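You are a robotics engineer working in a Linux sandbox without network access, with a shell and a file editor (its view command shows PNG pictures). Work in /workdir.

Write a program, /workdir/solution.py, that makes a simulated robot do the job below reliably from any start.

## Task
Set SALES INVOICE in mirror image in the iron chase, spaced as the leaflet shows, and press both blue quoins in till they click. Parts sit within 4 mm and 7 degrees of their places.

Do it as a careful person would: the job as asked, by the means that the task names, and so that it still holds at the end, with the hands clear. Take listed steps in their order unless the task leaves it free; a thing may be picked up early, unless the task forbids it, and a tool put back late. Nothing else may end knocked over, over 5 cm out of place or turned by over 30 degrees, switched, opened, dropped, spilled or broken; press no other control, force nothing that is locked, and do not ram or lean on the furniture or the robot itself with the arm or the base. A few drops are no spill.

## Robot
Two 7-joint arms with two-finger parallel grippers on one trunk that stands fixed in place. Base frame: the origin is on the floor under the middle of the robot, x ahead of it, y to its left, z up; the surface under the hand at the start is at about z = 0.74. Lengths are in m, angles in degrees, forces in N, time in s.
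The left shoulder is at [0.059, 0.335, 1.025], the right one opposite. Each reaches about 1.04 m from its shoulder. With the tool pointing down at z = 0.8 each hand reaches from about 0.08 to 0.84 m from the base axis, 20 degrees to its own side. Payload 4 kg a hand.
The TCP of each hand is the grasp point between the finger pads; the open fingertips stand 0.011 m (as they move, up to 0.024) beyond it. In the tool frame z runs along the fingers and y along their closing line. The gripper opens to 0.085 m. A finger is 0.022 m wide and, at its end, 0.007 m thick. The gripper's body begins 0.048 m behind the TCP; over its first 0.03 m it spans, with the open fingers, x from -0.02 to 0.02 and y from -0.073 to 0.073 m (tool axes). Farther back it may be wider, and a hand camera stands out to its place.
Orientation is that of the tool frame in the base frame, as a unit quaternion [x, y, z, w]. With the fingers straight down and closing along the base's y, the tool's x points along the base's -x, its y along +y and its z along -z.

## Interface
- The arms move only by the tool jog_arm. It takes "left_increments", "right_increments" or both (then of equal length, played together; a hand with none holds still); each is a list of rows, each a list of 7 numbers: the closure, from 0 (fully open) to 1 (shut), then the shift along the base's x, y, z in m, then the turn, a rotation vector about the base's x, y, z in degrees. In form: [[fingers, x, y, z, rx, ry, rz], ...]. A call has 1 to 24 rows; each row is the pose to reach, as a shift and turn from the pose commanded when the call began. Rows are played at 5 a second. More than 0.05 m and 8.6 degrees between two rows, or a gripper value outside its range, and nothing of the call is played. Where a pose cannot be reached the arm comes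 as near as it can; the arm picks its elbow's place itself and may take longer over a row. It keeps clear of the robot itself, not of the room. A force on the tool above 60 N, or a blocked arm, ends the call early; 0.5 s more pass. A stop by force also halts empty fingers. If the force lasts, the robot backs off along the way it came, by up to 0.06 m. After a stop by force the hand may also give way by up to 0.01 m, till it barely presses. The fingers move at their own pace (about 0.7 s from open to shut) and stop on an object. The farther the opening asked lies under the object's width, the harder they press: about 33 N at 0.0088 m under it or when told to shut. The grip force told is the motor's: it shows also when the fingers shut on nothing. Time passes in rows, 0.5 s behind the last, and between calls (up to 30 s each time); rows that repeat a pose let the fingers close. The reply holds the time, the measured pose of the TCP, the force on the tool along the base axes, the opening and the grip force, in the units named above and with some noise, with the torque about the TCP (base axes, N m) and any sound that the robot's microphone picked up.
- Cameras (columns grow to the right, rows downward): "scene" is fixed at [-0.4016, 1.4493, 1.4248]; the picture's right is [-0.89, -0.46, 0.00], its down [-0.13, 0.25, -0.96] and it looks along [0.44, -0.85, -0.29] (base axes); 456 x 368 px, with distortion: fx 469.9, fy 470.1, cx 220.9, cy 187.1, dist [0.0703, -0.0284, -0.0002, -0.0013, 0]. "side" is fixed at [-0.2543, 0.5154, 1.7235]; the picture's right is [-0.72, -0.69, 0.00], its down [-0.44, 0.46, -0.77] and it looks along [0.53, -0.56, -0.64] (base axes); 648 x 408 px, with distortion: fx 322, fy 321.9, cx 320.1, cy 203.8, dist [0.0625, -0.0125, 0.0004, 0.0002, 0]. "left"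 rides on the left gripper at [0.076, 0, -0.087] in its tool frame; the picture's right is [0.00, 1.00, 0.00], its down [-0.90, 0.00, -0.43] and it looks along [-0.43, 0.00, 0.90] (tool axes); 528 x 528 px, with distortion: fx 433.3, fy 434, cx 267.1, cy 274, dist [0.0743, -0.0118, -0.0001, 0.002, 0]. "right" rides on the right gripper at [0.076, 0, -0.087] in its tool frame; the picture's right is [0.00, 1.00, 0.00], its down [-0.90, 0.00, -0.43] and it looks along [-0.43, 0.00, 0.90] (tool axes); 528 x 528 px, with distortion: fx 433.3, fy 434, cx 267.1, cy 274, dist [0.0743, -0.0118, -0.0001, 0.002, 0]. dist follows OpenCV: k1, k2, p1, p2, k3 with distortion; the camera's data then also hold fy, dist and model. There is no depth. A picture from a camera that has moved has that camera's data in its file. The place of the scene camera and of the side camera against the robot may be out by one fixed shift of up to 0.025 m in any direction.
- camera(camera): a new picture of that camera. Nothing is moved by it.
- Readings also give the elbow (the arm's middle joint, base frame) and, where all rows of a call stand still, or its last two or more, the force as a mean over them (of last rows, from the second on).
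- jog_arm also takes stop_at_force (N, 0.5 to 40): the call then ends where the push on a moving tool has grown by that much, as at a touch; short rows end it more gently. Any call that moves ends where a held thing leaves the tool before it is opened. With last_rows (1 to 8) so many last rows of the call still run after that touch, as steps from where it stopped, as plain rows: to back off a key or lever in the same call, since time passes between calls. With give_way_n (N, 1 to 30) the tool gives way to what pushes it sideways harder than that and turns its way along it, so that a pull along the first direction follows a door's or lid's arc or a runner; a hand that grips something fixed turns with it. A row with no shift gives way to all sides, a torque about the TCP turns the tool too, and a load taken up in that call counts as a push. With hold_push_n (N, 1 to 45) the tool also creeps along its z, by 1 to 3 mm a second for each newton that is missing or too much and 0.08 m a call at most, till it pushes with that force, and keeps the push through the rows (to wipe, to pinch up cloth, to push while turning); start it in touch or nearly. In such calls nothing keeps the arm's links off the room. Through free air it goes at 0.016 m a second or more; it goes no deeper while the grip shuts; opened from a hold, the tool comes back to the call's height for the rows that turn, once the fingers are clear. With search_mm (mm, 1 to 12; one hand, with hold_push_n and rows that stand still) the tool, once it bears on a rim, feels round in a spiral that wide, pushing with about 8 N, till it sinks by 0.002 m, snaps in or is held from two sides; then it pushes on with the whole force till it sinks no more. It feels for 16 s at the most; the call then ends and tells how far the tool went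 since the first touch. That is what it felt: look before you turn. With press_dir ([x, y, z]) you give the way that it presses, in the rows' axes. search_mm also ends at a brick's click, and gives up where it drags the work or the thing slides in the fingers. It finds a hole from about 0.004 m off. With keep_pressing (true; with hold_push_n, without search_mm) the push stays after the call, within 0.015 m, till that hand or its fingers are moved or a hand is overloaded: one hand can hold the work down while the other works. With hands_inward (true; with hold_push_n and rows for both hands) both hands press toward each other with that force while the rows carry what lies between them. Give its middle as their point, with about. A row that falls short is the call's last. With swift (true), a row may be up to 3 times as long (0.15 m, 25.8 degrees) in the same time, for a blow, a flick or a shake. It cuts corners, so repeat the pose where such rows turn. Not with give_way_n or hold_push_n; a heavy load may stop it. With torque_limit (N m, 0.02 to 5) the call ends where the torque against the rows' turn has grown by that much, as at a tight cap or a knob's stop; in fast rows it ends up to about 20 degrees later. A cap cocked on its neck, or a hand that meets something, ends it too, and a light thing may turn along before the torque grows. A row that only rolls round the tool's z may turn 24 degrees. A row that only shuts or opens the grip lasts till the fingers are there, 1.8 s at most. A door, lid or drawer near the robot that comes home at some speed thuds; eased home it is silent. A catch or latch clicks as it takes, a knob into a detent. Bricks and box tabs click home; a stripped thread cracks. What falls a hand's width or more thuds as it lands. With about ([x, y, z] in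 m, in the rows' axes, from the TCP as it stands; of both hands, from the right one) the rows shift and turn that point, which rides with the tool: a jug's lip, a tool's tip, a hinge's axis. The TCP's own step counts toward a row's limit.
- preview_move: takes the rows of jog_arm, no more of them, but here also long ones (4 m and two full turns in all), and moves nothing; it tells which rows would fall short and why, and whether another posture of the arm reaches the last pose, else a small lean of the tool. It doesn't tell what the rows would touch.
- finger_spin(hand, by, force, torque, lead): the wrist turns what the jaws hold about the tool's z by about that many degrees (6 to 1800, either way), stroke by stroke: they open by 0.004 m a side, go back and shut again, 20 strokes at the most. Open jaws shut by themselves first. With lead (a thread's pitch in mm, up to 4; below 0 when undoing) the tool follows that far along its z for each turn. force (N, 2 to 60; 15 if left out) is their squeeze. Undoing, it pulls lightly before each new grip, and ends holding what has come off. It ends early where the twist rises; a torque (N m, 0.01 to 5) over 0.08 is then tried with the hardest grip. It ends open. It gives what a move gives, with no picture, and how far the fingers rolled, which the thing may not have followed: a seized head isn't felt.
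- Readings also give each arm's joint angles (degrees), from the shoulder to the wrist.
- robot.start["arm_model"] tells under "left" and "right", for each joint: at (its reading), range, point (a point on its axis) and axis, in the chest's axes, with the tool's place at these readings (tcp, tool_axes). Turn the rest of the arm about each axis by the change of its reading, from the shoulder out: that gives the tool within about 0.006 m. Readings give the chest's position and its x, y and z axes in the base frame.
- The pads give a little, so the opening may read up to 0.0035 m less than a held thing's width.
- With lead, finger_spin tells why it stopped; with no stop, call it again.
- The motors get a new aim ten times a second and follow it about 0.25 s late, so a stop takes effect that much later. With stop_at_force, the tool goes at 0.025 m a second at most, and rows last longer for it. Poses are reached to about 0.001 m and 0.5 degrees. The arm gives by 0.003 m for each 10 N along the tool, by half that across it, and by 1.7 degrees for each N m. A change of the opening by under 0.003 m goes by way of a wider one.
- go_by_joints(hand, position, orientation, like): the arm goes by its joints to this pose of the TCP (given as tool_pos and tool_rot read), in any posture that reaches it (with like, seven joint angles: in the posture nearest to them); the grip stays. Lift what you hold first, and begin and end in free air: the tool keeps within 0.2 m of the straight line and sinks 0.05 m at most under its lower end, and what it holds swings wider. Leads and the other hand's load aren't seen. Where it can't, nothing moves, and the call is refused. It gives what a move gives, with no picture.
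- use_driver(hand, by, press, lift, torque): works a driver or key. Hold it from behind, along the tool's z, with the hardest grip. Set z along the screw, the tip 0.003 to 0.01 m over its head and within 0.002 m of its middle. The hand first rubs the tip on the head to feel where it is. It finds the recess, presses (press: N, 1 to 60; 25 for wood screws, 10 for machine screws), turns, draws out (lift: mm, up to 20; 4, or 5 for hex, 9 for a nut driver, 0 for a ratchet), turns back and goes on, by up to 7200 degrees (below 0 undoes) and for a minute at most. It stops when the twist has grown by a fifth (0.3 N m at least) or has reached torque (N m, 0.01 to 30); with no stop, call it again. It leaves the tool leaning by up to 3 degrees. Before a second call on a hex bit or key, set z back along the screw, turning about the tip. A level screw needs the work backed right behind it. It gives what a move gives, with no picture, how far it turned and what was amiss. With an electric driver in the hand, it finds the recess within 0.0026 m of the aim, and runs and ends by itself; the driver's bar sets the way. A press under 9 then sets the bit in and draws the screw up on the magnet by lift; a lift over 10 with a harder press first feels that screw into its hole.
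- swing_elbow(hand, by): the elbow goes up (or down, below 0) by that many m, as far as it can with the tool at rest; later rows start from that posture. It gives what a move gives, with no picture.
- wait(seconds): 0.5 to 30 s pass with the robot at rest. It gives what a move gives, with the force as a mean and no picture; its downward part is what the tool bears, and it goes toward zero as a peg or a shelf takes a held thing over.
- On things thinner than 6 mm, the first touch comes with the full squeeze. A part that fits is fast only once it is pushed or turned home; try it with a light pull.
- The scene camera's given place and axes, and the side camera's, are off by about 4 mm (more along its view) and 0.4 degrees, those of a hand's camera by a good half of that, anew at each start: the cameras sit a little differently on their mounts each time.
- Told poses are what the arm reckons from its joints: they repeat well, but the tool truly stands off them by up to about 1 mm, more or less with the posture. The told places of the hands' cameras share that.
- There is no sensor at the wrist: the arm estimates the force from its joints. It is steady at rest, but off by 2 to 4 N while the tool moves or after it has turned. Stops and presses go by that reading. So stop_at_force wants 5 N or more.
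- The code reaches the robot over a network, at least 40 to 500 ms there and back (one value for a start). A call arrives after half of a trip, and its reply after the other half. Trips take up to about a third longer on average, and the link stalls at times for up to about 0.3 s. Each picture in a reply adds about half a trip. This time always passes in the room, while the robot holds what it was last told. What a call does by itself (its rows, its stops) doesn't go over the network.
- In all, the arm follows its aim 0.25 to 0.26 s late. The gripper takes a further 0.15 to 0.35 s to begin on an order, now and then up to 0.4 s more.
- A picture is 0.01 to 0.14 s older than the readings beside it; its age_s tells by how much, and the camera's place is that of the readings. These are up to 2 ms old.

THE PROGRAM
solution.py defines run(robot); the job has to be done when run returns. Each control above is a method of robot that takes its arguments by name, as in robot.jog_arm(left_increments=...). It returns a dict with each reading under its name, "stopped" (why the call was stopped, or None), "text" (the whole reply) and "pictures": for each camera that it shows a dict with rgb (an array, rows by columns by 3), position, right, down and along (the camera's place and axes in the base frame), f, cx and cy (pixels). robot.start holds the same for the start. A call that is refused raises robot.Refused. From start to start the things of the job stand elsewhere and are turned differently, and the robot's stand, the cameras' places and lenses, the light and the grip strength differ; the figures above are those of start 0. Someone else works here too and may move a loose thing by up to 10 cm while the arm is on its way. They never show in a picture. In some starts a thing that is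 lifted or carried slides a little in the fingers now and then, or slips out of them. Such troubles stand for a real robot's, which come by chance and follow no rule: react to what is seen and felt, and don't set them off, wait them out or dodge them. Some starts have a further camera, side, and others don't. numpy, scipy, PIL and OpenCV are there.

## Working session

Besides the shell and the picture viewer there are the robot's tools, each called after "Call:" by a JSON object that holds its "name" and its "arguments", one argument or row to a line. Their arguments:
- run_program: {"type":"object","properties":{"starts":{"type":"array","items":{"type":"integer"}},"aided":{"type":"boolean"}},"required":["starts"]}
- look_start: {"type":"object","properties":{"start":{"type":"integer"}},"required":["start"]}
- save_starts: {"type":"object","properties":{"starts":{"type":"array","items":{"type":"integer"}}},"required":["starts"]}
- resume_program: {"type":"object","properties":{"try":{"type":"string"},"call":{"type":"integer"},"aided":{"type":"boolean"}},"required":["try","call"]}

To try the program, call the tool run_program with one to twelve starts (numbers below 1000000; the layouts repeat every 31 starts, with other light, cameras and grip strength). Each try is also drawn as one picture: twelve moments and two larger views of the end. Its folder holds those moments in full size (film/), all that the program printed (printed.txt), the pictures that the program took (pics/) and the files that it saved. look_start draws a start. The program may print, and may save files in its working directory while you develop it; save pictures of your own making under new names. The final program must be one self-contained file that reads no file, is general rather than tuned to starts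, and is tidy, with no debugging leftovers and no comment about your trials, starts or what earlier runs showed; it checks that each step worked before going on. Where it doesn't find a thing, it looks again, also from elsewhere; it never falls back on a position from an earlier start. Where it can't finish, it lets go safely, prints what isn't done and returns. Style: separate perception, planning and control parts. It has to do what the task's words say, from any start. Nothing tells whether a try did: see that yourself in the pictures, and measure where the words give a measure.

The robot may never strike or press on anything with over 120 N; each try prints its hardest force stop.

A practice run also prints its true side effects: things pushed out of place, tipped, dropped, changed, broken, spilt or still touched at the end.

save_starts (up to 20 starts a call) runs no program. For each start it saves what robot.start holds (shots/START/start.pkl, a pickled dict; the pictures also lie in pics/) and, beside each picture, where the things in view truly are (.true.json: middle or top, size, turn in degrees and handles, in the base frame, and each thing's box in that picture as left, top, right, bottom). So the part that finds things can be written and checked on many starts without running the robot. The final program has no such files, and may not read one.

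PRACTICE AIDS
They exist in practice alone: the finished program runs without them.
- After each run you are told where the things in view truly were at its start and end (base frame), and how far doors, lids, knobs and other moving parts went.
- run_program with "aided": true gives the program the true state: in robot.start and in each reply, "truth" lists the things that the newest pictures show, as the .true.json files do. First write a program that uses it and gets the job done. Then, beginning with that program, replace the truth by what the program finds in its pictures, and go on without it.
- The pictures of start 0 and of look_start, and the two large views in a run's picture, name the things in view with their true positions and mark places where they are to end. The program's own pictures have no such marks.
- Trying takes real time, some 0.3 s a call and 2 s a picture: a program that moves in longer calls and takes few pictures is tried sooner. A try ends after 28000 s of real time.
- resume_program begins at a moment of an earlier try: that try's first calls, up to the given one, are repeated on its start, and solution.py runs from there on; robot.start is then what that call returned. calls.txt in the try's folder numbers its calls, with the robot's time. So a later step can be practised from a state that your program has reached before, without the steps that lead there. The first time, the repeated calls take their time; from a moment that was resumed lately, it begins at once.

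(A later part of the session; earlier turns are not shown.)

```bash
cd /workdir; cat src/e_planning.py
```

```text
# ======================================================================================================
# Planning
# ======================================================================================================

HOVER = 0.05                 # height above the table at which parts are carried and looked at
TRAVEL_OPENING = 0.06
TABLE_TOP = Boxes([frame((0.6, 0, TABLE_Z - 0.05))], [(0.6, 1.0, 0.05)])


class Reach:
    """Which tool poses an arm can take with its elbow up and a little out."""

    def __init__(self, start, name):
        model = start["arm_model"][name]
        chest = frame(start["chest position"], np.transpose(start["chest axes"]))
        points = transform(chest, [*model["point"], model["tcp"]])[1::2]
        self.shoulder, self.side = points[0], np.sign(points[0, 1])
        self.upper, self.fore, self.hand = norm(np.diff(points, axis=0), axis=1)

    def elbow(self, tool, swivel=np.radians(30)):
        """Where the elbow is for this pose of the tool, and by how much the arm could stretch further."""
        to_wrist = tool[:3, 3] - self.hand * tool[:3, 2] - self.shoulder
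        span, ahead = norm(to_wrist), unit(to_wrist)
        out = unit(np.cross(Z, ahead))
        along = (self.upper ** 2 - self.fore ** 2 + span ** 2) / (2 * span)
        aside = np.cos(swivel) * np.cross(ahead, out) + self.side * np.sin(swivel) * out
        return (self.shoulder + along * ahead + np.sqrt(max(self.upper ** 2 - along ** 2, 0)) * aside,
                self.upper + self.fore - span)

    def allows(self, tool, in_passing=False):
        """A pose to work at must leave more room to the joints' limits than one that is only passed."""
        elbow, spare = self.elbow(tool)
        if not (0.006 if in_passing else 0.014) < spare < 0.49:
            return False
        forearm = unit(tool[:3, 3] - self.hand * tool[:3, 2] - elbow)
        bend = np.degrees(np.arccos(np.clip(forearm @ tool[:3, 2], -1, 1)))
        roll = signed_angle(np.cross(tool[:3, 2], forearm), tool[:3, 1], tool[:3, 2])
        return abs(roll) < 170 and bend < 119 if in_passing else abs(roll) < 160 and 18 < bend < 115


def lean(tool):
    """Rotation vector, in degrees, that tips the tool from straight down to where it points."""
    return unit(np.cross(-Z, tool[:3, 2])) * np.degrees(np.arccos(np.clip(-tool[2, 2], -1, 1)))


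def heading(tool):
    """The tool's turn about the vertical, apart from its lean."""
    return signed_angle(Y, Rotation.from_rotvec(-lean(tool), degrees=True).apply(tool[:3, 1]), Z)


def tool_pose(position, yaw=0.0, tip=np.zeros(3)):
    return frame(position) @ turn(unit(tip), norm(tip)) @ turn(Z, yaw) @ TOOL_DOWN


def glide(start, end, step=0.04, long_way=False, count=1):
    """Evenly spaced tool poses after the start up to the end, turning the short or the long way round."""
    first, last = (np.array([*pose[:3, 3], heading(pose), *lean(pose)]) for pose in (start, end))
    change = last - first
    change[3] = wrapped(change[3]) - 360 * long_way * np.sign(wrapped(change[3]))
    count = int(np.ceil(max(norm(change[:3]) / step, (abs(change[3]) + 0.6 * norm(change[4:])) / 8,
                            norm(change[4:]) / 6, count)))
    return [tool_pose(at[:3], at[3], at[4:]) for at in np.linspace(first, first + change, count + 1)[1:]]


def route(reach, start, end, moving, obstacles):
    """Tool poses that take the moving boxes from the start to the end clear of the obstacles, or None."""
    def drawn_in(pose, back, up):
        return shifted(pose, back * unit((reach.shoulder - pose[:3, 3]) * (1, 1, 0)) + up * Z)

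    obstacles += TABLE_TOP
    margin = min(0.008, *(moving.at(pose).gap(obstacles) - MM for pose in (start, end)))
    detours = [(0, 0), (0.015, 0.03), (0.06, 0.02), (0.12, 0.04), (0.2, 0.1)]
    for out, back in sorted(itertools.product(detours, repeat=2), key=np.sum):
        a, b = drawn_in(start, *out), drawn_in(end, *back)
        for long_way in (False, True):
            path = glide(start, a, count=0) * any(out) + glide(a, b, long_way=long_way) + glide(b, end) * any(back)
            if (all(reach.allows(pose, in_passing=True) for pose in path[1:])
                    and all(moving.at(pose).gap(obstacles) > margin for pose in path)):
                return path
    return None


@dataclass
class Grasp:
    tool: np.ndarray
    width: float
    opening: float           # of the fingers on their way down
    cost: float
    askew: bool              # the pads don't meet the part's sides squarely, so it must be put down again


def lean_cost(degrees):
    return degrees / 12 + min(degrees, 35) ** 3 / 10000


def grasps(part):
    """Ways to take a part by its top edge, so that the fingers stay above its future neighbours; best first."""
    axes, size = part.pose[:3, :3].T, part.kind.size
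    upright = np.argmax(abs(axes[:, 2]))
    up = axes[upright] * np.sign(axes[upright, 2])
    body = part.kind.body.at(part.pose)
    top = body.poses[0, :3, 3] + body.halves[0, upright] * up
    options = [(lean_cost(np.hypot(pitch, roll)) + abs(roll) / 2 + abs(offset) / 0.02 + 1.5 * (size[across] > size[along])
                + tightness, across, sign, pitch, roll, offset, depth, room)
               for across, along in itertools.permutations(set(range(3)) - {upright}) if size[across] < 0.07
               for offset in (0, -0.004, 0.004, -0.014, 0.014, -0.028, 0.028, -0.042, 0.042, -0.058, 0.058)
               if abs(offset) <= max(size[along] / 2 - 0.012, 0)
               for sign in (1, -1) for pitch in range(-55, 56, 5) for roll in (0, -10, 10, -18, 18, -25, 25, -32, 32)
               for depth, room, tightness in ((7, 6, 0), (7, 3.5, 2), (5, 3.5, 4))]
    for cost, across, sign, pitch, roll, offset, depth, room in sorted(options):
        closing, slope, width = sign * axes[across], np.sin(np.radians(pitch)), size[across]
        depth = depth * MM - 0.004 * abs(slope) + width / 2 * np.sin(np.radians(abs(roll)))
        tool = (frame(top, np.column_stack([np.cross(up, closing), closing, -up]))
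                @ frame((offset + PAD_HALF_WIDTH * slope, 0, depth)) @ turn(X, roll) @ turn(Y, pitch)
                @ frame(-fingertip_reach(width) * Z))
        yield Grasp(tool, width, width + 2 * room * MM, cost, roll != 0)


@dataclass
class Transfer:
    """One hand takes a part with a grasp and brings it to a goal: in the chase, or on the table for a new grip."""
    hand: "Hand"
    part: Part
    grasp: Grasp
    goal: np.ndarray
    final: bool

    @property
    def grip(self):
        """The part's pose in the tool frame."""
        return inv(self.grasp.tool) @ self.part.pose


def hover_over(tool, floor=TABLE_Z):
    return shifted(tool, (TABLE_Z + HOVER - floor) * Z)


def can_work_at(hand, tool, opening, obstacles, floor=TABLE_Z):
    above = hover_over(tool, floor)
    return (hand.reach.allows(tool) and hand.reach.allows(above)
            and hand_boxes(opening).at(tool).gap(obstacles + TABLE_TOP) > 1.5 * MM
            and hand_boxes(TRAVEL_OPENING).at(above).gap(obstacles) > 6 * MM)


def plan_transfer(hands, scene, part, goals, final, limit=np.inf):
    """The cheapest way to bring the part to one of the goals (pairs of pose and cost), or None."""
    around = scene.obstacles(but=part)
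    at_goal, floor = (scene.leaflet, CHASE_FLOOR_Z) if final else (around, TABLE_Z)
    best = None
    for grasp in sorted(grasps(part), key=lambda grasp: grasp.cost):
        if grasp.cost >= limit:
            break
        for hand in hands if not (final and grasp.askew) else ():
            travel = 2 * distance(hand.pose, hover_over(grasp.tool)) + norm(rotation_between(hand.pose, grasp.tool)) / 180
            cost = grasp.cost + travel + (travel > 0.04)
            if cost >= limit or not can_work_at(hand, grasp.tool, grasp.opening, around):
                continue
            for goal, extra in goals:
                tool = goal @ inv(part.pose) @ grasp.tool
                total = cost + extra + lean_cost(np.degrees(np.arccos(np.clip(-tool[2, 2], -1, 1))))
                if total < limit and tool[2, 2] < -0.55 and can_work_at(hand, tool, grasp.opening, at_goal, floor):
                    best, limit = Transfer(hand, part, grasp, goal, final), total
    return best


def plan_setting(hands, scene, part, slot):
    """A transfer straight to the slot, else one to a free spot of the table from where that gets easier."""
    place = scene.chase @ slot.pose
    direct = [(place @ symmetry, 0) for symmetry in part.kind.symmetries]
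    handy = part.pose[0, 3] < scene.chase[0, 3] - 0.15
    return (plan_transfer(hands, scene, part, direct, True, limit=16)
            or handy and plan_transfer(hands, scene, part, direct, True, limit=30)
            or plan_transfer(hands, scene, part, staging_goals(scene, part, place), False))


def staging_goals(scene, part, place):
    """Free spots before the chase where the part can stand, best turned as it will be in its place."""
    around = scene.obstacles(but=part)
    spots = sorted(itertools.product(np.arange(0.34, 0.56, 0.02), np.arange(-0.24, 0.25, 0.03)),
                   key=lambda spot: norm(np.subtract(spot, (0.47, 0))))
    goals = []
    for yaw in (0, 45, -45, 90, -90, 135, -135, 180):
        poses = (frame((*spot, TABLE_Z + part.kind.size[2] / 2), place[:3, :3]) @ turn(Z, yaw) for spot in spots)
        free = (pose for pose in poses if part.kind.bounds.at(pose).gap(around) > 0.028)
        goals += [(pose @ symmetry, abs(yaw) / 30 + rank / 2) for rank, pose in enumerate(itertools.islice(free, 3))
                  for symmetry in part.kind.symmetries]
    return goals


def plan_insertion(slot, goal, grip, width, solids, packed):
    """Tool poses, in the chase's frame, at which a held part is lowered and to which it is then slid.

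    It goes down beside its neighbours till the fingertips are just above them, and is pressed against
    those that it overlaps in height. From any others it keeps a little distance. `solids` are the chase
    and the parts as they stand, `packed` the same as they should stand.
    """
    tool, ways = goal @ inv(grip), np.diag(slot.inward)[:2]
    asides = [-MM * np.array(steps) @ ways for steps in sorted(itertools.product(range(3, 13), repeat=2), key=sum)]
    aside = max(asides, key=lambda by: slot.kind.body.at(shifted(goal, by + 0.008 * Z)).gap(solids, enough=2.5 * MM))
    hand = hand_boxes(width + 0.004) + finger_boxes(width - 0.004)
    sweep = hand.at(shifted(tool, aside)) + hand.at(shifted(tool, 0.002 * slot.inward))
    height = next((h for h in np.arange(1, 25, 0.25) * MM if sweep.at(frame(h * Z)).gap(solids) > 1.4 * MM), 0.025)
    home = shifted(tool, height * Z)
    for way in ways:
        probe = slot.kind.body.grown(-2 * MM).at(shifted(goal, height * Z + 0.005 * way))
        home = shifted(home, way * (1.0 if probe.gap(packed) < 0 else -1.3) * MM)
    return shifted(tool, height * Z + aside), home, height


def plan_view(hands, scene, point, turned_from=None):
    """A hand and a tool pose from which its camera has a close look at the point, or None."""
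    around, options = scene.obstacles() + TABLE_TOP, []
    for hand, yaw, tip, back in itertools.product(hands, range(0, 360, 30), (0, 15, 30), (0.09, 0.15)):
        outward = unit((point - hand.reach.shoulder) * (1, 1, 0))
        tool = tool_pose(point, yaw, tip * np.cross(outward, Z)) @ frame(-back * Z)
        cost = (tip / 15 + 20 * back + 3 * distance(hand.pose, tool) + abs(wrapped(yaw - heading(hand.pose))) / 120)
        if turned_from is not None:
            cost -= abs(wrapped(yaw - turned_from)) / 20
        options.append((cost, hand, tool))
    return next(((hand, tool) for _, hand, tool in sorted(options, key=lambda option: option[0])
                 if hand.reach.allows(tool) and hand_boxes(TRAVEL_OPENING).at(tool).gap(around) > 0.01), None)


def plan_touch(hands, scene, point):
    """A hand and a tool pose, as upright as may be, with the shut fingertips on the point."""
    around = scene.obstacles()
    for tip, yaw, hand in itertools.product(range(0, 31, 5), (0, 90, -90, 180), hands):
        outward = unit((point - hand.reach.shoulder) * (1, 1, 0))
        tool = tool_pose(point, yaw, tip * np.cross(outward, Z)) @ frame(-fingertip_reach(0) * Z)
        if can_work_at(hand, shifted(tool, 0.012 * Z), 0, around):
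            return hand, tool
    return None


def survey_stations(reach, shift):
    """Tool poses from which one hand's camera sees its half of the table."""
    columns = (0.02, 0.24, 0.46) if reach.side > 0 else (-0.58, -0.37, -0.16)
    for x, tip, ys in ((0.42, 15, columns), (0.66, -10, columns[::-1])):
        for y in ys:
            position = np.array([x, y, TABLE_Z + 0.28]) + shift
            outward = reach.side * signed_angle(X, (position - reach.shoulder) * (1, 1, 0), Z)
            yield tool_pose(position, reach.side * max(0, outward + 5), tip * Y)


def rest_pose(reach):
    return tool_pose(reach.shoulder * (1, 1, 0) + (0.4, reach.side * 0.16, TABLE_Z + 0.16), reach.side * 90)
```

```bash
cd /workdir; cat src/g_job.py dev/hooks.py dev/build.py dev/lib.py dev/ed.py
```

```text
# ======================================================================================================
# The job
# ======================================================================================================

class Setback(Exception):
    """A step didn't work; it may be tried again."""


class Job:
    def __init__(self, robot):
        self.hands = [Hand(robot, name) for name in ("left", "right")]
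        self.scene, self.slots = Scene(), leaflet_layout()
        self.locked = set()

    def do(self):
        self.survey()
        for hand in self.hands:
            self.travel(*plan_view([hand], self.scene, transform(self.scene.chase, CHASE_MIDDLE)))
            self.scene.register(hand.look(), hand.camera, trust=1)
            dev("offset", hand.camera.offset / MM)  # DEV
        for slot in self.slots:
            for _ in range(6):
                try:
                    self.set_part(slot)
                except Setback as setback:
                    print(f"{slot.kind.name}: {setback}")
                if slot in self.scene.forme:
                    break
            else:
                raise Setback(f"the {slot.kind.name} could not be set")
        for slot in self.slots[-2:]:
            self.lock(slot)
        for hand in self.hands:
            self.travel(hand, rest_pose(hand.reach))

    def survey(self, shift=np.zeros(3)):
        pictures = {hand: [] for hand in self.hands}
        for poses in zip(*(survey_stations(hand.reach, shift) for hand in self.hands)):
            move_together(self.hands, poses)
            for hand in self.hands:
                pictures[hand].append(hand.picture())
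        for hand in self.hands:
            hand.camera = hand.camera or Camera(pictures[hand])
        if not self.scene.survey([View(p, hand.camera, FULL_OPENING) for hand in self.hands for p in pictures[hand]]):
            raise Setback("the chase was not found")

    def travel(self, hand, pose, load=None):
        for other in self.hands:
            if other is not hand and distance(other.pose, rest_pose(other.reach)) > 0.05 and not load:
                self.move(other, rest_pose(other.reach))
        return self.move(hand, pose, load)

    def move(self, hand, pose, load=None):
        moving = hand_boxes(hand.opening) + load if load else hand_boxes(TRAVEL_OPENING)
        path = route(hand.reach, hand.pose, pose, moving, self.scene.obstacles())
        if path is None:
            raise Setback("there is no clear way")
        return hand.follow(path + [pose], opening=None if load else TRAVEL_OPENING)

    def inspect(self, point):
        plan = plan_view(self.hands, self.scene, point)
        if plan and self.travel(*plan):
            self.scene.update(plan[0].look(), afresh_at=point)

    def find(self, kind):
        scene = self.scene
        def found():
            return [part for part in scene.loose if part.kind is kind]
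        if not found():
            wanted = [slot.kind for slot in self.slots if slot not in scene.forme]
            have = [part.kind for part in scene.loose]
            doubtful = [part.pose for part in scene.loose if have.count(part.kind) > wanted.count(part.kind)]
            for pose in doubtful + list(scene.unknown.poses):
                self.inspect(pose[:3, 3])
                if found():
                    break
        if not found():
            for hand in self.hands:
                self.travel(hand, rest_pose(hand.reach))
            self.survey(np.array([-0.02, 0.04, -0.02]))
        return found()

    def approach(self, slot):
        scene, part = self.scene, None
        for _ in range(5):
            parts = [part] if part else self.find(slot.kind)
            plans = list(filter(None, (plan_setting(self.hands, scene, p, slot) for p in parts)))
            if not plans:
                raise Setback("it can't be reached" if parts else "it was not found")
            plan = min(plans, key=lambda plan: (plan.part.certainty < 0.65, not plan.final, plan.grasp.cost))
            above = hover_over(plan.grasp.tool)
            if part and distance(plan.hand.pose, above) < 0.012 and norm(rotation_between(plan.hand.pose, above)) < 10:
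                return plan
            self.travel(plan.hand, above)
            scene.update(plan.hand.look(), afresh_at=plan.part.pose[:3, 3])
            part = next((p for p in scene.loose if p.kind is slot.kind and distance(p.pose, plan.part.pose) < 0.02), None)
        raise Setback("it doesn't stay in sight")

    def set_part(self, slot):
        scene, kind = self.scene, slot.kind
        plan = self.approach(slot)
        hand, grasp = plan.hand, plan.grasp
        dev("plan", slot, plan)  # DEV
        near = shifted(grasp.tool, 0.035 * Z)
        if not hand.follow(glide(hand.pose, near) + glide(near, grasp.tool, 0.005), grasp.opening, touch=8):
            hand.shift(HOVER * Z)
            raise Setback("the fingers met something on the way down")
        hand.set_opening(grasp.width - 0.012)
        dev("grip", hand, grasp)  # DEV
        if not -0.005 < hand.opening - grasp.width < (0.008 if grasp.askew else 0.002):
            hand.set_opening(grasp.opening)
            hand.shift(HOVER * Z)
            hand.shift(0.1 * Z, opening=FULL_OPENING)
            scene.update(hand.look(), afresh_at=plan.part.pose[:3, 3])
            raise Setback("the fingers didn't close on it")
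        scene.take_away(plan.part)
        grip = plan.grip
        floor = CHASE_FLOOR_Z if plan.final else TABLE_Z
        if hand.shift(HOVER * Z):
            self.travel(hand, hover_over(plan.goal @ inv(grip), floor), kind.bounds.at(grip))
        if hand.reply["stopped"] or hand.opening < grasp.width - 0.006:
            where = transform(hand.pose, grip[:3, 3])
            hand.shift(0.06 * Z, opening=FULL_OPENING)
            scene.update(hand.look())
            raise Setback("it slipped out of the fingers")
        view = hand.look()
        fingers = finger_boxes(hand.opening).at(view.tool)
        held = Outline.__new__(Outline)
        held.points, held.tangents = transform(grip, kind.outline.points) - grip[:3, 3], kind.outline.tangents @ grip[:3, :3].T
        turned = frame(axes=grip[:3, :3])
        seen, share = fit_edges([view], held, view.tool @ frame(grip[:3, 3]), (9, 1, 5, 0, 12, 0), kind.shape.at(turned))
        dev("held", view, kind, grip, inv(view.tool) @ seen @ turned, share)  # DEV
        if not plan.final:
            down = shifted(plan.goal @ inv(grip), 0.5 * MM * Z)
            hand.follow(glide(hand.pose, down, 0.005), touch=6)
            hand.set_opening(grasp.width + 0.012)
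            hand.shift(HOVER * Z)
            scene.loose.append(Part(kind, plan.goal))
            return
        grip = inv(view.tool) @ seen @ turned
        load = kind.bounds.at(view.tool @ grip).grown(MM)
        chase = scene.register(view, hand.camera, load)
        dev("chase", view, scene, chase, 1, kind, grip)  # DEV
        lowered, home, height = plan_insertion(slot, inv(scene.chase) @ plan.goal, grip, grasp.width,
                                               CHASE_SHAPE + scene.forme_shape(),
                                               CHASE_SHAPE + joined(s.kind.solid.at(s.pose) for s in scene.forme))
        lowered, home = chase @ lowered, chase @ home
        above = shifted(lowered, (0.03 - height) * Z)
        ok = hand.follow(glide(hand.pose, above) + glide(above, lowered, 0.004), touch=7)
        dev("lowered", hand, lowered, ok, height)  # DEV
        if slot.inward.any():
            ok = hand.follow(glide(hand.pose, home, 0.002), touch=15)
            dev("home", hand, home, ok, height)  # DEV
        hand.set_opening(grasp.width + 0.003)
        hand.shift(0.012 * Z)
        hand.shift(0.035 * Z, step=0.01, opening=TRAVEL_OPENING)
        view = hand.look()
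        chase = scene.register(view, hand.camera, kind.bounds.at(chase @ slot.pose).grown(2 * MM))
        others = (CHASE_SHAPE + scene.forme_shape(but=slot).grown(-MM)).at(chase)
        pose, share = fit_edges([view], kind.outline, chase @ slot.pose, (4, 4, 0, 0, 0, 5), kind.shape, others)
        scene.forme[slot] = Part(kind, inv(chase) @ pose)
        dev("set", view, scene, chase, slot, pose, share, colour_match(view, Part(kind, pose), others))  # DEV

    def lock(self, slot):
        scene = self.scene
        knob = transform(scene.chase @ slot.pose, slot.kind.size[2] / 2 * Z)
        hand, tool = plan_touch(self.hands, scene, knob)
        self.travel(hand, hover_over(tool))
        view = hand.look()
        chase = scene.register(view, hand.camera)
        tool = chase @ inv(scene.chase) @ tool
        hand.follow(glide(hand.pose, shifted(tool, 0.008 * Z), 0.008), opening=0)
        hand.follow(glide(hand.pose, shifted(tool, -0.008 * Z), 0.002), touch=15)
        dev("press", hand, tool)  # DEV
        if "snap" in hand.reply["text"] or "click" in hand.reply["text"]:
            self.locked.add(slot)
        hand.shift(HOVER * Z)
        hand.shift(0.05 * Z, opening=FULL_OPENING)
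        hand.look()


def run(robot):
    job = Job(robot)
    dev("job", job)  # DEV
    try:
        job.do()
    except (Setback, robot.Refused) as trouble:
        print("Not done:", trouble)
import pickle, time, traceback
np.set_printoptions(suppress=True, linewidth=200, precision=1)
LOG = {"calls": [], "events": [], "text": []}
def say(*a):
    LOG["text"].append(" ".join(str(x) for x in a))
_print = print
def print(*a):
    say("PRINT", *a)
def _err(a, b):
    d = inv(a) @ b
    return np.r_[d[:3, 3] / MM, np.degrees(Rotation.from_matrix(d[:3, :3]).as_rotvec())].round(1)
def _draw(view, items, name):
    im = cv2.resize(np.clip(view.rgb[..., ::-1], 0, 255).astype("uint8"), None, fx=2, fy=2, interpolation=cv2.INTER_CUBIC)
    block = joined(s.at(p) for _, p, s, _ in items)
    for outline, pose, shape, col in items:
        P = transform(pose, outline.points)
        for u, v in (view.project(P[view.shows(P, block)]) + 0.5) * 2 - 0.5:
            cv2.circle(im, (int(round(u)), int(round(v))), 1, col, -1)
    cv2.imwrite(f"o{len(LOG['calls']):03d}_{name}.jpg", im)
def dev(tag, *a):
    n = len(LOG["calls"])
    if tag == "job":
        LOG["job"] = a[0]
    elif tag == "plan":
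        slot, p = a
        say(f"== {LOG['job'].slots.index(slot)} {slot.kind.name} {p.hand.name} final={p.final} at", (p.part.pose[:3, 3] / MM).round(1), "yaw", round(np.degrees(np.arctan2(p.part.pose[1, 0], p.part.pose[0, 0])), 1),
            "head", round(heading(p.grasp.tool)), "lean", lean(p.grasp.tool).round(), "w", round(p.grasp.width / MM, 1), "cost", round(p.grasp.cost, 1), "call", n, "t", p.hand.reply["time_s"])
        LOG["events"].append((tag, n, slot.kind.name, p.hand.name, p.part.pose, p.grasp.tool, p.goal, p.final))
    elif tag == "grip":
        say("   grip", round(a[0].opening / MM, 1), "d", round((a[0].opening - a[1].width) / MM, 1), "err", _err(a[1].tool, a[0].pose), "F", a[0].force)
    elif tag == "held":
        view, kind, g0, g1, share = a
        d = np.r_[(g1 - g0)[:3, 3] / MM, rotation_between(g0, g1)].round(1)
        say("   held", d, round(share, 2))
        LOG["events"].append((tag, n, kind.name, g0, g1))
    elif tag == "chase":
        view, scene, chase, share, kind, grip = a
        say("   chase", _err(scene.chase, chase), round(share, 2))
        LOG["events"].append((tag, n, chase, len(scene.forme)))
        _draw(view, [(CHASE_OUTLINE, chase, CHASE_SHAPE + scene.forme_shape(), (0, 255, 255)), (kind.outline, view.tool @ grip, kind.shape, (0, 255, 0))], "held")
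    elif tag in ("lowered", "home"):
        hand, pose, ok, height = a
        say("  ", tag, ok, "err", ((hand.pose - pose)[:3, 3] / MM).round(1), "F", hand.force, "h", round(height / MM, 1), "o", round(hand.opening / MM, 1), np.round(hand.reply[hand.name + "_joint angles"]).astype(int) if tag == "lowered" else "")
    elif tag == "set":
        view, scene, chase, slot, pose, share, match = a
        say("   set", _err(chase @ slot.pose, pose), round(share, 2), match and round(match, 2))
        LOG["events"].append((tag, n, chase, LOG["job"].slots.index(slot), pose))
        _draw(view, [(CHASE_OUTLINE, chase, CHASE_SHAPE + scene.forme_shape(slot), (0, 255, 255)), (slot.kind.outline, pose, slot.kind.shape, (0, 255, 0))], "set")
    elif tag == "press":
        say("   press", ((a[0].pose - a[1])[:3, 3] / MM).round(1), a[0].force)
    else:
        say("  ", tag, *a)
class Spy:
    def __init__(self, robot):
        self._r, self.start, self.Refused = robot, robot.start, robot.Refused
    def __getattr__(self, name):
        def call(**kw):
            r = getattr(self._r, name)(**kw)
            LOG["calls"].append((name, kw, {k: v for k, v in r.items() if k != "pictures"}))
            extra = [l for l in r["text"].split("\n") if l and not l.startswith(("left", "right", "chest", "time"))]
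            if extra and name != "camera":
                say("   !", len(LOG["calls"]), name, " | ".join(extra)[:230])
            return r
        return call
_run = run
def run(robot):
    t = time.process_time()
    try:
        _run(Spy(robot))
    except Exception:
        say("PRINT", traceback.format_exc())
    finally:
        job = LOG.pop("job")
        LOG["cameras"] = {h.name: vars(h.camera) for h in job.hands if h.camera}
        LOG["chase"] = job.scene.chase
        pickle.dump(LOG, open("log.pkl", "wb"))
        open("log.txt", "w").write("\n".join(LOG["text"]) + "\n")
        _print("\n".join(l[6:] for l in LOG["text"] if l.startswith("PRINT"))[-600:], "\ncpu", round(time.process_time() - t), "set", len(job.scene.forme), "locked", len(job.locked))
"""build.py [final] : joins src/*.py into solution.py; lines ending in '# DEV' and dev/hooks.py only in dev builds"""
import glob,sys,re
def source(dev=True,hooks=False):
    s=''.join(open(f).read() for f in sorted(glob.glob('/workdir/src/*.py')))
    if not dev: s=''.join(l for l in s.splitlines(True) if not l.rstrip().endswith('# DEV'))
    if hooks: s+='\n\n'+open('/workdir/dev/hooks.py').read()
    return s.rstrip()+'\n'
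if __name__=='__main__':
    final='final' in sys.argv
    s=source(not final,not final); compile(s,'solution.py','exec'); open('/workdir/solution.py','w').write(s); print(len(s.splitlines()),'lines')
import sys,pickle,time; sys.path.insert(0,'/workdir/dev')
import build
open('/workdir/dev/sol.py','w').write(build.source())
sys.dont_write_bytecode=True
from sol import *
import sol
sol.dev=lambda *a:None
np.set_printoptions(suppress=True,linewidth=200)
PAL=np.array([(0,0,0),(0,110,0),(0,60,0),(150,150,150),(0,110,210),(0,255,255),(0,0,255),(255,60,0)],'uint8')
def yaw_of(p): return np.degrees(np.arctan2(p[1,0],p[0,0]))
def err(a,b):
    d=inv(a)@b; return np.r_[d[:3,3]/MM,np.degrees(Rotation.from_matrix(d[:3,:3]).as_rotvec())]
def draw(view,items,scale=2,blockers=None):
    im=cv2.resize(np.clip(view.rgb[...,::-1],0,255).astype('uint8'),None,fx=scale,fy=scale,interpolation=cv2.INTER_CUBIC)
    for outline,pose,shape,col in items:
        P=transform(pose,outline.points); ok=view.shows(P,shape.at(pose)+(blockers or Boxes()),False)
        for u,v in (view.project(P[ok])+0.5)*scale-0.5: cv2.circle(im,(int(round(u)),int(round(v))),1,col,-1)
    c,_=cv2.findContours(cv2.resize(view.clear,None,fx=scale,fy=scale,interpolation=0),cv2.RETR_LIST,cv2.CHAIN_APPROX_NONE); cv2.drawContours(im,c,-1,(255,0,255),1)
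    return im
def sheet(ims,cols,path='/workdir/view/a.png'):
    ims=list(ims)
    while len(ims)%cols: ims.append(ims[0]*0)
    cv2.imwrite(path,np.vstack([np.hstack(ims[i:i+cols]) for i in range(0,len(ims),cols)]))
def kind_of(name):
    if name.startswith('letter'): return LETTERS[name.split()[1].upper()]
    return {k.name:k for k in (SPACER,STICK,SIDE_STICK,RULE)}.get(name)
def truth_err(part,t):
    k=part.kind; yaw=t['yaw']+(90 if t['size'][0]>t['size'][1] else 0)
    dy=wrapped(yaw_of(part.pose)-yaw)
    if len(k.symmetries)>1: dy=(dy+90)%180-90
    return np.r_[(part.pose[:2,3]-t['centre'][:2])/MM,dy]
import json,glob,os
class Run:
    def __init__(s,name):
        s.dir='/workdir/runs/'+name; s.L=pickle.load(open(s.dir+'/log.pkl','rb')); s.cams={}
        for h,v in s.L['cameras'].items(): c=s.cams[h]=Camera.__new__(Camera); vars(c).update(v)
    def hand(s,n): return s.L['calls'][n-1][1]['camera']
    def pic(s,n):
        F=sorted([f for f in glob.glob(s.dir+'/pics/*.png') if '/000_' not in f],key=lambda f:int(os.path.basename(f).split('_')[0])); N=[k for k,c in enumerate(s.L['calls'],1) if c[0]=='camera']; f=F[len(F)-len(N)+N.index(n)][:-4]; p=json.load(open(f+'.json')); p['rgb']=cv2.imread(f+'.png')[:,:,::-1].copy(); return p
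    def reading(s,n): return next(r for name,kw,r in s.L['calls'][:n][::-1] if name!='camera')
    def view(s,n): return View(s.pic(n),s.cams[s.hand(n)],s.reading(n)[s.hand(n)+'_opening'])
    def truth(s,n,pos):
        T=s.L['calls'][n-1][2].get('truth') or []
        t=min(T,key=lambda t:norm(pos-t['centre'])) if T else None
        return t if t and norm(pos-t['centre'])<0.01 else None
def sub(p,*pairs):
    s=open(p).read()
    for a,b in pairs:
        if isinstance(a,tuple):
            i=s.index(a[0]); j=s.index(a[1],i) if a[1] else len(s); s=s[:i]+b+s[j:]
        else:
            assert a in s,(p,a); s=s.replace(a,b)
    open(p,'w').write(s)
```

```bash
cd /workdir; ls runs; nproc; python dev/build.py
```

```text
002_start0
003_start0
004_start0
005_start0
006_start1
006_start10
006_start12
006_start2
006_start3
006_start4
006_start7
006_start9
007_start0
007_start1
007_start12
007_start2
008_start0
008_start1
008_start12
008_start2
2
1268 lines
```

View /workdir/start0/pics/000_side.png

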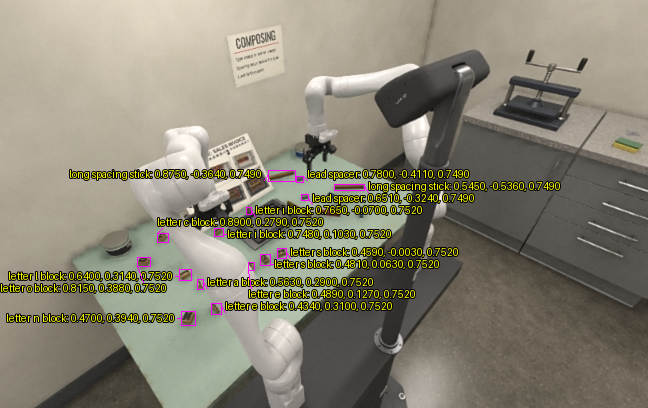

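Call:
{"name": "run_program", "arguments": {
  "starts": [0,1,2,12],
  "aided": true
}}

```text
start 0: the program ran to its end; ended at 688 s after 320 calls; force stops 0; side effects: none; picture: runs/009_start0/film.png
truly, at the start (base frame, m): letter s block middle [0.459, -0.003, 0.752], turned -19.0 degrees; letter a block middle [0.563, 0.29, 0.752], turned 67.0 degrees; letter l block middle [0.64, 0.314, 0.752], turned -2.0 degrees; letter e block middle [0.434, 0.31, 0.752], turned -89.0 degrees; letter s block middle [0.481, 0.063, 0.752], turned 85.0 degrees; letter i block middle [0.748, 0.103, 0.752], turned 5.0 degrees; letter n block middle [0.47, 0.394, 0.752], turned -142.0 degrees; letter v block middle [0.594, 0.18, 0.752], turned 108.0 degrees; letter o block middle [0.815, 0.388, 0.752], turned 128.0 degrees; letter i block middle [0.765, -0.07, 0.752], turned 41.0 degrees; letter c block middle [0.89, 0.279, 0.752], turned 30.0 degrees; letter e block middle [0.489, 0.127, 0.752], turned 42.0 degrees; lead spacer middle [0.651, -0.324, 0.749], turned -33.0 degrees; lead spacer middle [0.78, -0.411, 0.749], turned 145.0 degrees; long spacing stick middle [0.545, -0.536, 0.749], turned 45.0 degrees; long spacing stick middle [0.875, -0.364, 0.749], turned 69.0 degrees
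truly, at the end (base frame, m): letter s block middle [0.682, -0.017, 0.764], turned -90.0 degrees; letter a block middle [0.681, -0.08, 0.764], turned -90.0 degrees; letter l block middle [0.681, -0.057, 0.764], turned -90.0 degrees; letter e block middle [0.625, 0.003, 0.764], turned -90.0 degrees; letter s block middle [0.681, -0.105, 0.764], turned -91.0 degrees; letter i block middle [0.634, -0.035, 0.764], turned 94.0 degrees; letter n block middle [0.624, -0.116, 0.764], turned -84.0 degrees; letter v block middle [0.634, -0.088, 0.765], turned 177.0 degrees; letter o block middle [0.633, -0.056, 0.764], turned 96.0 degrees; letter i block middle [0.635, -0.145, 0.758], turned -126.0 degrees; letter c block middle [0.598, -0.063, 0.764], turned 8.0 degrees; letter e block middle [0.682, -0.038, 0.764], turned -90.0 degrees; lead spacer middle [0.682, -0.136, 0.761], turned 98.0 degrees; lead spacer middle [0.682, 0.003, 0.761], turned 90.0 degrees; long spacing stick middle [0.707, -0.062, 0.761], turned -90.0 degrees; long spacing stick middle [0.609, -0.062, 0.785], turned -91.0 degrees
 
cpu 42 set 20 locked 0

start 1: the program ran to its end; ended at 711 s after 348 calls; force stops 0; side effects: none; picture: runs/009_start1/film.png
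truly, at the start (base frame, m): letter s block middle [0.436, 0.021, 0.752], turned -98.0 degrees; letter a block middle [0.569, 0.383, 0.752], turned -171.0 degrees; letter l block middle [0.745, 0.108, 0.752], turned -99.0 degrees; letter e block middle [0.523, -0.018, 0.752], turned 153.0 degrees; letter s block middle [0.526, 0.103, 0.752], turned 176.0 degrees; letter i block middle [0.705, 0.265, 0.752], turned -62.0 degrees; letter n block middle [0.614, 0.158, 0.752], turned -132.0 degrees; letter v block middle [0.673, 0.129, 0.752], turned 63.0 degrees; letter o block middle [0.631, 0.298, 0.752], turned 88.0 degrees; letter i block middle [0.392, 0.063, 0.752], turned -180.0 degrees; letter c block middle [0.493, 0.209, 0.752], turned -178.0 degrees; letter e block middle [0.378, 0.303, 0.752], turned -164.0 degrees; lead spacer middle [0.553, -0.282, 0.749], turned -162.0 degrees; lead spacer middle [0.509, -0.379, 0.749], turned -18.0 degrees; long spacing stick middle [0.724, -0.521, 0.749], turned 87.0 degrees; long spacing stick middle [0.745, -0.318, 0.749], turned -104.0 degrees
truly, at the end (base frame, m): letter s block middle [0.682, -0.104, 0.764], turned -90.0 degrees; letter a block middle [0.681, -0.08, 0.764], turned -90.0 degrees; letter l block middle [0.682, -0.057, 0.764], turned -90.0 degrees; letter e block middle [0.682, -0.038, 0.764], turned -90.0 degrees; letter s block middle [0.682, -0.017, 0.764], turned -90.0 degrees; letter i block middle [0.629, -0.047, 0.764], turned 85.0 degrees; letter n block middle [0.697, -0.121, 0.785], turned 89.0 degrees; letter v block middle [0.612, -0.121, 0.769], turned 7.0 degrees; letter o block middle [0.63, -0.08, 0.764], turned -88.0 degrees; letter i block middle [0.633, -0.113, 0.764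], turned 18.0 degrees; letter c block middle [0.626, -0.021, 0.764], turned -88.0 degrees; letter e block middle [0.627, 0.0, 0.764], turned -88.0 degrees; lead spacer middle [0.685, -0.137, 0.761], turned 171.0 degrees; lead spacer middle [0.682, 0.004, 0.761], turned 90.0 degrees; long spacing stick middle [0.707, -0.062, 0.761], turned -90.0 degrees; long spacing stick middle [0.612, -0.061, 0.791], turned 90.0 degrees
letter I: the fingers didn't close on it
letter N: it slipped out of the fingers 
cpu 44 set 20 locked 0

start 2: the program ran to its end; ended at 646 s after 328 calls; force stops 0; side effects: none; picture: runs/009_start2/film.png
truly, at the start (base frame, m): letter s block middle [0.769, 0.314, 0.752], turned -140.0 degrees; letter a block middle [0.535, 0.169, 0.752], turned -136.0 degrees; letter l block middle [0.707, 0.204, 0.752], turned -47.0 degrees; letter e block middle [0.452, 0.014, 0.752], turned -122.0 degrees; letter s block middle [0.594, 0.048, 0.752], turned 113.0 degrees; letter i block middle [0.429, -0.092, 0.752], turned -46.0 degrees; letter n block middle [0.569, 0.107, 0.752], turned 70.0 degrees; letter v block middle [0.642, 0.178, 0.752], turned -97.0 degrees; letter o block middle [0.337, -0.111, 0.752], turned 11.0 degrees; letter i block middle [0.754, 0.081, 0.752], turned 115.0 degrees; letter c block middle [0.652, 0.005, 0.752], turned 45.0 degrees; letter e block middle [0.783, -0.15, 0.752], turned -147.0 degrees; lead spacer middle [0.444, -0.259, 0.749], turned -149.0 degrees; lead spacer middle [0.493, -0.171, 0.749], turned -148.0 degrees; long spacing stick middle [0.53, -0.639, 0.749], turned 148.0 degrees; long spacing stick middle [0.419, -0.407, 0.749], turned 144.0 degrees
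truly, at the end (base frame, m): letter s block middle [0.682, -0.204, 0.764], turned -90.0 degrees; letter a block middle [0.682, -0.18, 0.764], turned -90.0 degrees; letter l block middle [0.682, -0.157, 0.764], turned -90.0 degrees; letter e block middle [0.682, -0.138, 0.764], turned -90.0 degrees; letter s block middle [0.682, -0.117, 0.764], turned -90.0 degrees; letter i block middle [0.635, -0.137, 0.764], turned -91.0 degrees; letter n block middle [0.635, -0.208, 0.764], turned 91.0 degrees; letter v block middle [0.634, -0.181, 0.764], turned 89.0 degrees; letter o block middle [0.634, -0.156, 0.764], turned -91.0 degrees; letter i block middle [0.639, -0.193, 0.787], turned 123.0 degrees; letter c block middle [0.635, -0.119, 0.764], turned -90.0 degrees; letter e block middle [0.635, -0.097, 0.764], turned -90.0 degrees; lead spacer middle [0.682, -0.096, 0.761], turned 90.0 degrees; lead spacer middle [0.668, -0.245, 0.761], turned 123.0 degrees; long spacing stick middle [0.707, -0.161, 0.761], turned 90.0 degrees; long spacing stick middle [0.608, -0.162, 0.761], turned 89.0 degrees
 
cpu 51 set 20 locked 1

start 12: the program ran to its end; ended at 743 s after 326 calls; force stops 0; side effects: none; picture: runs/009_start12/film.png
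truly, at the start (base frame, m): letter s block middle [0.579, 0.177, 0.752], turned 23.0 degrees; letter a block middle [0.634, 0.319, 0.752], turned 128.0 degrees; letter l block middle [0.88, 0.231, 0.752], turned 46.0 degrees; letter e block middle [0.563, 0.069, 0.752], turned 94.0 degrees; letter s block middle [0.43, 0.015, 0.752], turned 169.0 degrees; letter n block middle [0.815, -0.101, 0.752], turned 85.0 degrees; letter v block middle [0.713, 0.213, 0.752], turned 176.0 degrees; letter o block middle [0.465, 0.155, 0.752], turned 142.0 degrees; letter i block middle [0.499, -0.076, 0.752], turned -145.0 degrees; letter c block middle [0.674, 0.114, 0.752], turned 9.0 degrees; letter e block middle [0.55, 0.01, 0.752], turned 167.0 degrees; lead spacer middle [0.797, -0.401, 0.749], turned 13.0 degrees; long spacing stick middle [0.71, -0.543, 0.749], turned 171.0 degrees; long spacing stick middle [0.454, -0.259, 0.749], turned -140.0 degrees; brass rule middle [0.711, -0.322, 0.752], turned -165.0 degrees; red side stick middle [0.667, -0.478, 0.749], turned -90.0 degrees
truly, at the end (base frame, m): letter s block middle [0.657, -0.148, 0.763], turned 145.0 degrees; letter a block middle [0.732, -0.099, 0.765], turned 48.0 degrees; letter l block middle [0.732, -0.071, 0.761], turned 46.0 degrees; letter e block middle [0.685, 0.003, 0.764], turned -90.0 degrees; letter s block middle [0.732, -0.017, 0.764], turned -90.0 degrees; letter i block middle [0.685, -0.13, 0.764], turned -90.0 degrees; letter n block middle [0.685, -0.108, 0.764], turned 90.0 degrees; letter v block middle [0.685, -0.08, 0.764], turned -90.0 degrees; letter o block middle [0.685, -0.055, 0.764], turned 90.0 degrees; letter i block middle [0.685, -0.037, 0.764], turned -90.0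 degrees; letter c block middle [0.685, -0.019, 0.764], turned -90.0 degrees; letter e block middle [0.732, -0.038, 0.764], turned -90.0 degrees; lead spacer middle [0.732, -0.124, 0.761], turned -90.0 degrees; lead spacer middle [0.732, 0.003, 0.761], turned 90.0 degrees; long spacing stick middle [0.757, -0.062, 0.761], turned -90.0 degrees; long spacing stick middle [0.659, -0.062, 0.761], turned 90.0 degrees
 
cpu 42 set 20 locked 1
```

```bash
cd /workdir; cut -c1-170 runs/009_start0/log.txt | head -90
```

```text
   chase found 1.2 0.81 [0.7 0.  0.8]
   leaflet 0.9 3
   offset [-1.5  1.1  2.6]
   offset [-2.2 -0.9  0.4]
== 0 long spacing stick right final=True at [ 542.9 -536.3  749.3] yaw 135.3 head -135 lean [ 0. -0.  0.] w 16.7 cost 0.0 call 26 t 50.3
   grip 16.9 d 0.2 err [ 0.1  0.4  0.3 -0.3 -0.2 -0.3] F [-0.7 -0.7  0.3]
   held [ 0.1  0.  -1.2 -0.   0.3  0. ] 0.93
   chase [ 2.1  0.3  0.2  0.   0.  -0.2] 1
   lowered True err [-0.   0.5 -0.7] F [ 2.3 -0.6  1.2] h 6.2 o 16.9 [  26   68   13   36  -12   76 -108]
   home True err [-1.  -1.3  0.2] F [-2.8 -1.7 -0.7] h 6.2 o 16.9 
   set [-1.  -0.9  0.   0.   0.   0.1] 1.0 1.0
== 1 lead spacer right final=True at [ 776.9 -412.   749.3] yaw 144.8 head 55 lean [ 4. -3.  0.] w 18.7 cost 0.4 call 39 t 77.4
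   grip 18.7 d 0.0 err [-0.8 -0.8 -0.4  0.2  0.  -0.3] F [ 0.3 -0.9  2. ]
   held [ 0.   0.1 -0.   0.  -0.  -0. ] 0.98
   chase [ 0.9 -1.   0.1  0.   0.  -0.2] 1
   lowered True err [ 0.3 -0.3  0. ] F [ 0.3  1.  -2.3] h 5.5 o 18.7 [ 19  68 -34  45  36  70 136]
   home True err [-0.3 -0.7  0.5] F [-1.1 -0.3 -1.2] h 5.5 o 18.7 
   set [ 0.2 -0.8  0.   0.   0.   0.2] 0.99 1.0
== 2 letter S right final=True at [457.3  -1.9 751.6] yaw -19.4 head -109 lean [ 0. -0.  0.] w 22.1 cost 0.0 call 53 t 111.2
   grip 22.1 d 0.0 err [-0.2 -0.1  0.9 -0.1  0.1 -0.1] F [-0.4  0.8 -0.4]
   held [-0.8 -0.   0.3 -0.  -0.2  0. ] 0.93
   chase [ 0.3  1.8 -0.2  0.   0.  -0.4] 1
   lowered True err [-0.6 -0.  -0.8] F [1.6 0.1 0.3] h 6.2 o 22.1 [ 27  67   3  39  -2  74 -26]
   home True err [-1.7 -0.6  0.4] F [-6.  -2.2  1.7] h 6.2 o 22.1 
   set [ 0.7 -0.3  0.   0.   0.   0.6] 0.78 0.89
== 3 letter E right final=True at [487.6 127.1 751.6] yaw 41.4 head 131 lean [ 0. -0.  0.] w 19.9 cost 0.0 call 66 t 136.6
   grip 20.0 d 0.1 err [ 0.5  0.1 -0.1 -0.1 -0.2 -0.1] F [-1.8  1.8  1.9]
   held [-0.2  0.1 -0.4 -0.  -0.2  0. ] 0.8
   chase [-0.4  0.  -0.3  0.   0.  -0. ] 1
   lowered True err [ 0.3 -0.3 -0.3] F [ 0.2  0.  -0.4] h 11.2 o 20.0 [ 15  69 -34  41  32  76 143]
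   home True err [-0.8 -1.3  0.3] F [-3.5 -4.4  0.7] h 11.2 o 20.0 
   set [ 1.3 -1.8  0.   0.   0.   0.7] 0.87 0.78
== 4 letter L left final=True at [638.4 313.5 751.6] yaw -2.6 head 87 lean [ 5. -0.  0.] w 18.4 cost 0.4 call 81 t 170.8
   grip 18.5 d 0.1 err [-0.5 -0.7 -0.7  0.1 -0.1  0.2] F [-2.1 -0.9  0.5]
   held [ 0.3  0.1 -0.7  0.   0.4  0. ] 0.93
   chase [-0.6  1.4 -0.6  0.   0.  -0.5] 1
   lowered True err [-0.2 -0.2  0.3] F [ 1.2 -1.7  0.5] h 12.2 o 18.5 [ 28  73 -26  28  29  78 139]
   home True err [-2.1 -1.9  0.8] F [-3.3 -4.7  2.3] h 12.2 o 18.5 
   set [ 3.6 -2.2  0.   0.   0.  -1.6] 0.81 0.8
== 5 letter A left final=True at [561.8 289.8 751.6] yaw 66.5 head 156 lean [ 4.  9. -0.] w 26.8 cost 0.9 call 94 t 199.0
   grip 27.3 d 0.5 err [ 0.5  0.7  0.8 -0.1  0.2  0.3] F [-1.3 -1.7 -3.7]
   held [-0.3  0.  -1.9  0.  -1.6 -0. ] 0.81
   chase [ 1.3  0.6  0.1  0.   0.  -0.4] 1
   lowered True err [ 0.6  0.1 -0.4] F [-0.1 -1.4  1.3] h 14.0 o 26.8 [ 31  73 -26  29  31  75 136]
   home True err [-0.8 -0.7  0.1] F [-2.7 -0.6 -0.6] h 14.0 o 26.8 
   set [ 2.8 -2.1  0.   0.   0.  -1.7] 0.91 0.88
== 6 letter S right final=True at [478.9  63.3 751.6] yaw 84.7 head -5 lean [ 0. -0.  0.] w 22.1 cost 0.0 call 108 t 231.7
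   grip 22.1 d 0.0 err [ 0.   0.1 -0.5  0.2  0.1 -0. ] F [-0.3  1.2  1.3]
   held [-0.5 -0.1  0.1  0.  -0.1  0. ] 0.94
   chase [-0.2  0.9  0.   0.   0.  -0. ] 1
   lowered True err [0.2 0.2 0. ] F [0.2 0.6 0.2] h 11.0 o 22.1 [ 21  61   3  52  -3  67 -18]
   home True err [-1.3 -1.5  0.6] F [-2.4 -3.   1.5] h 11.0 o 22.1 
   set [ 1.5 -1.6  0.   0.   0.   1.3] 0.77 0.9
== 7 lead spacer right final=True at [ 649.2 -323.4  749.3] yaw 148.0 head -122 lean [ 0. -0.  0.] w 18.7 cost 0.0 call 121 t 259.5
   grip 18.7 d 0.0 err [ 0.4  0.1 -0.4  0.1 -0.4  0.3] F [-1.2 -1.8  1.2]
   held [-0.3  0.1 -0.2 -0.   0.   0. ] 0.97
   chase [ 0.6 -0.1 -0.2  0.   0.  -0.2] 1
   lowered True err [ 0.5 -0.1 -0.1] F [0.9 0.8 0.8] h 13.5 o 18.7 [  5  64 -36  54  34  71 145]
   home True err [-0.8 -0.9  0.2] F [-3.8 -3.1 -1.1] h 13.5 o 18.7 
   set [ 0.1 -0.1  0.   0.   0.  -2.5] 0.58 0.71
== 8 brass rule right final=True at [ 602.2 -239.5  751.6] yaw 92.8 head 3 lean [ 0. -5.  0.] w 12.7 cost 1.1 call 134 t 284.6
   grip 12.7 d 0.0 err [-0.1 -0.2 -0.2 -0.4 -0.  -0.2] F [-0.5  0.   0.4]
   held [ 0.8  0.1 -1.5  0.   0.3  0. ] 0.93
   chase [-0.6  0.3  0.2  0.   0.  -0.1] 1
   lowered True err [-0.1  0.1 -0.2] F [ 1.4  0.2 -2.6] h 15.2 o 12.7 [ 23  64 -13  47  17  73  56]
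   home True err [-2.   0.1 -0.3] F [-5.  -0.7 -1.3] h 15.2 o 12.7 
   set [-1.2 -0.7  0.   0.   0.  -0.6] 0.89 0.42
== 9 letter E left final=True at [433.3 310.6 751.6] yaw -89.0 head -179 lean [ 0. -0.  0.] w 19.9 cost 0.0 call 148 t 314.6
   grip 20.0 d 0.1 err [-0.5 -0.4  0.4  0.2  0.2  0. ] F [ 0.7 -1.1 -2.3]
   held [ 0.2 -0.  -0.9  0.   0.  -0. ] 0.85
   chase [ 0.8  1.8  0.   0.   0.  -0.6] 1
   ! 154 jog_arm stopped in row 6 (left hand): the force on the tool changed by as much as was asked; the commanded pose now lies on the row's line, as far along as the t
   lowered False err [ 1.   0.  15.5] F [0.6 0.7 2.2] h 3.5 o 20.0 [ 33  61   9  50  -8  70 -26]
   ! 155 jog_arm stopped in row 8 (left hand): the force on the tool changed by as much as was asked; the commanded pose now lies on the row's line, as far along as the t
   home False err [-2.9 -3.9 15. ] F [-1.   0.3 -0.6] h 3.5 o 20.0 
   set [ 0.1 -2.6  0.   0.   0.  -0.1] 0.42 0.34
== 10 letter C left final=True at [888.6 278.7 751.6] yaw 30.0 head -150 lean [ 15. -26.   0.] w 34.0 cost 6.7 call 161 t 341.1
   grip 34.1 d 0.1 err [ 0.2  0.1 -0.8  0.1 -0.1  0.4] F [ 0.8 -1.   1.5]
   held [ 1.4  0.  -2.   0.  -0.6  0. ] 0.98
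   chase [ 1.3  0.8 -0.   0.   0.  -0.3] 1
   ! 167 jog_arm stopped in row 1 (left hand): the force on the tool changed by as much as was asked; the commanded pose now lies on the row's line, as far along as the t
   lowered False err [ 3.5  2.6 23.2] F [ 1.  -1.9  4.8] h 17.2 o 34.1 [  3  59 -32  68  -2  46  73]
   home True err [-0.5 -0.4  4.9] F [-1.9 -0.3  2.9] h 17.2 o 34.1 
   set [-1.2 -2.3  0.   0.   0.  -1.6] 0.16 0.74
== 11 letter I left final=True at [746.5 101.9 751.6] yaw 4.6 head 95 lean [-10.  -1.   0.] w 13.1 cost 0.9 call 174 t 368.9
   grip 12.7 d -0.4 err [ 0.5  0.9  0.4  0.1  0.3 -0.3] F [-1.3  0.4  1.2]
   held [-1.5  0.3 -0.2 -0.   5.  -0. ] 0.91
   chase [ 0.1  1.5  0.   0.   0.  -0.5] 1
   lowered True err [ 0.3 -0.3 -0.2] F [ 0.7 -0.7  0.4] h 11.2 o 12.7 [ 36  61   5  51  -2  64 -32]
   home True err [-2.1 -1.6 -0.2] F [-5.5 -1.7 -0.9] h 11.2 o 12.7 
```

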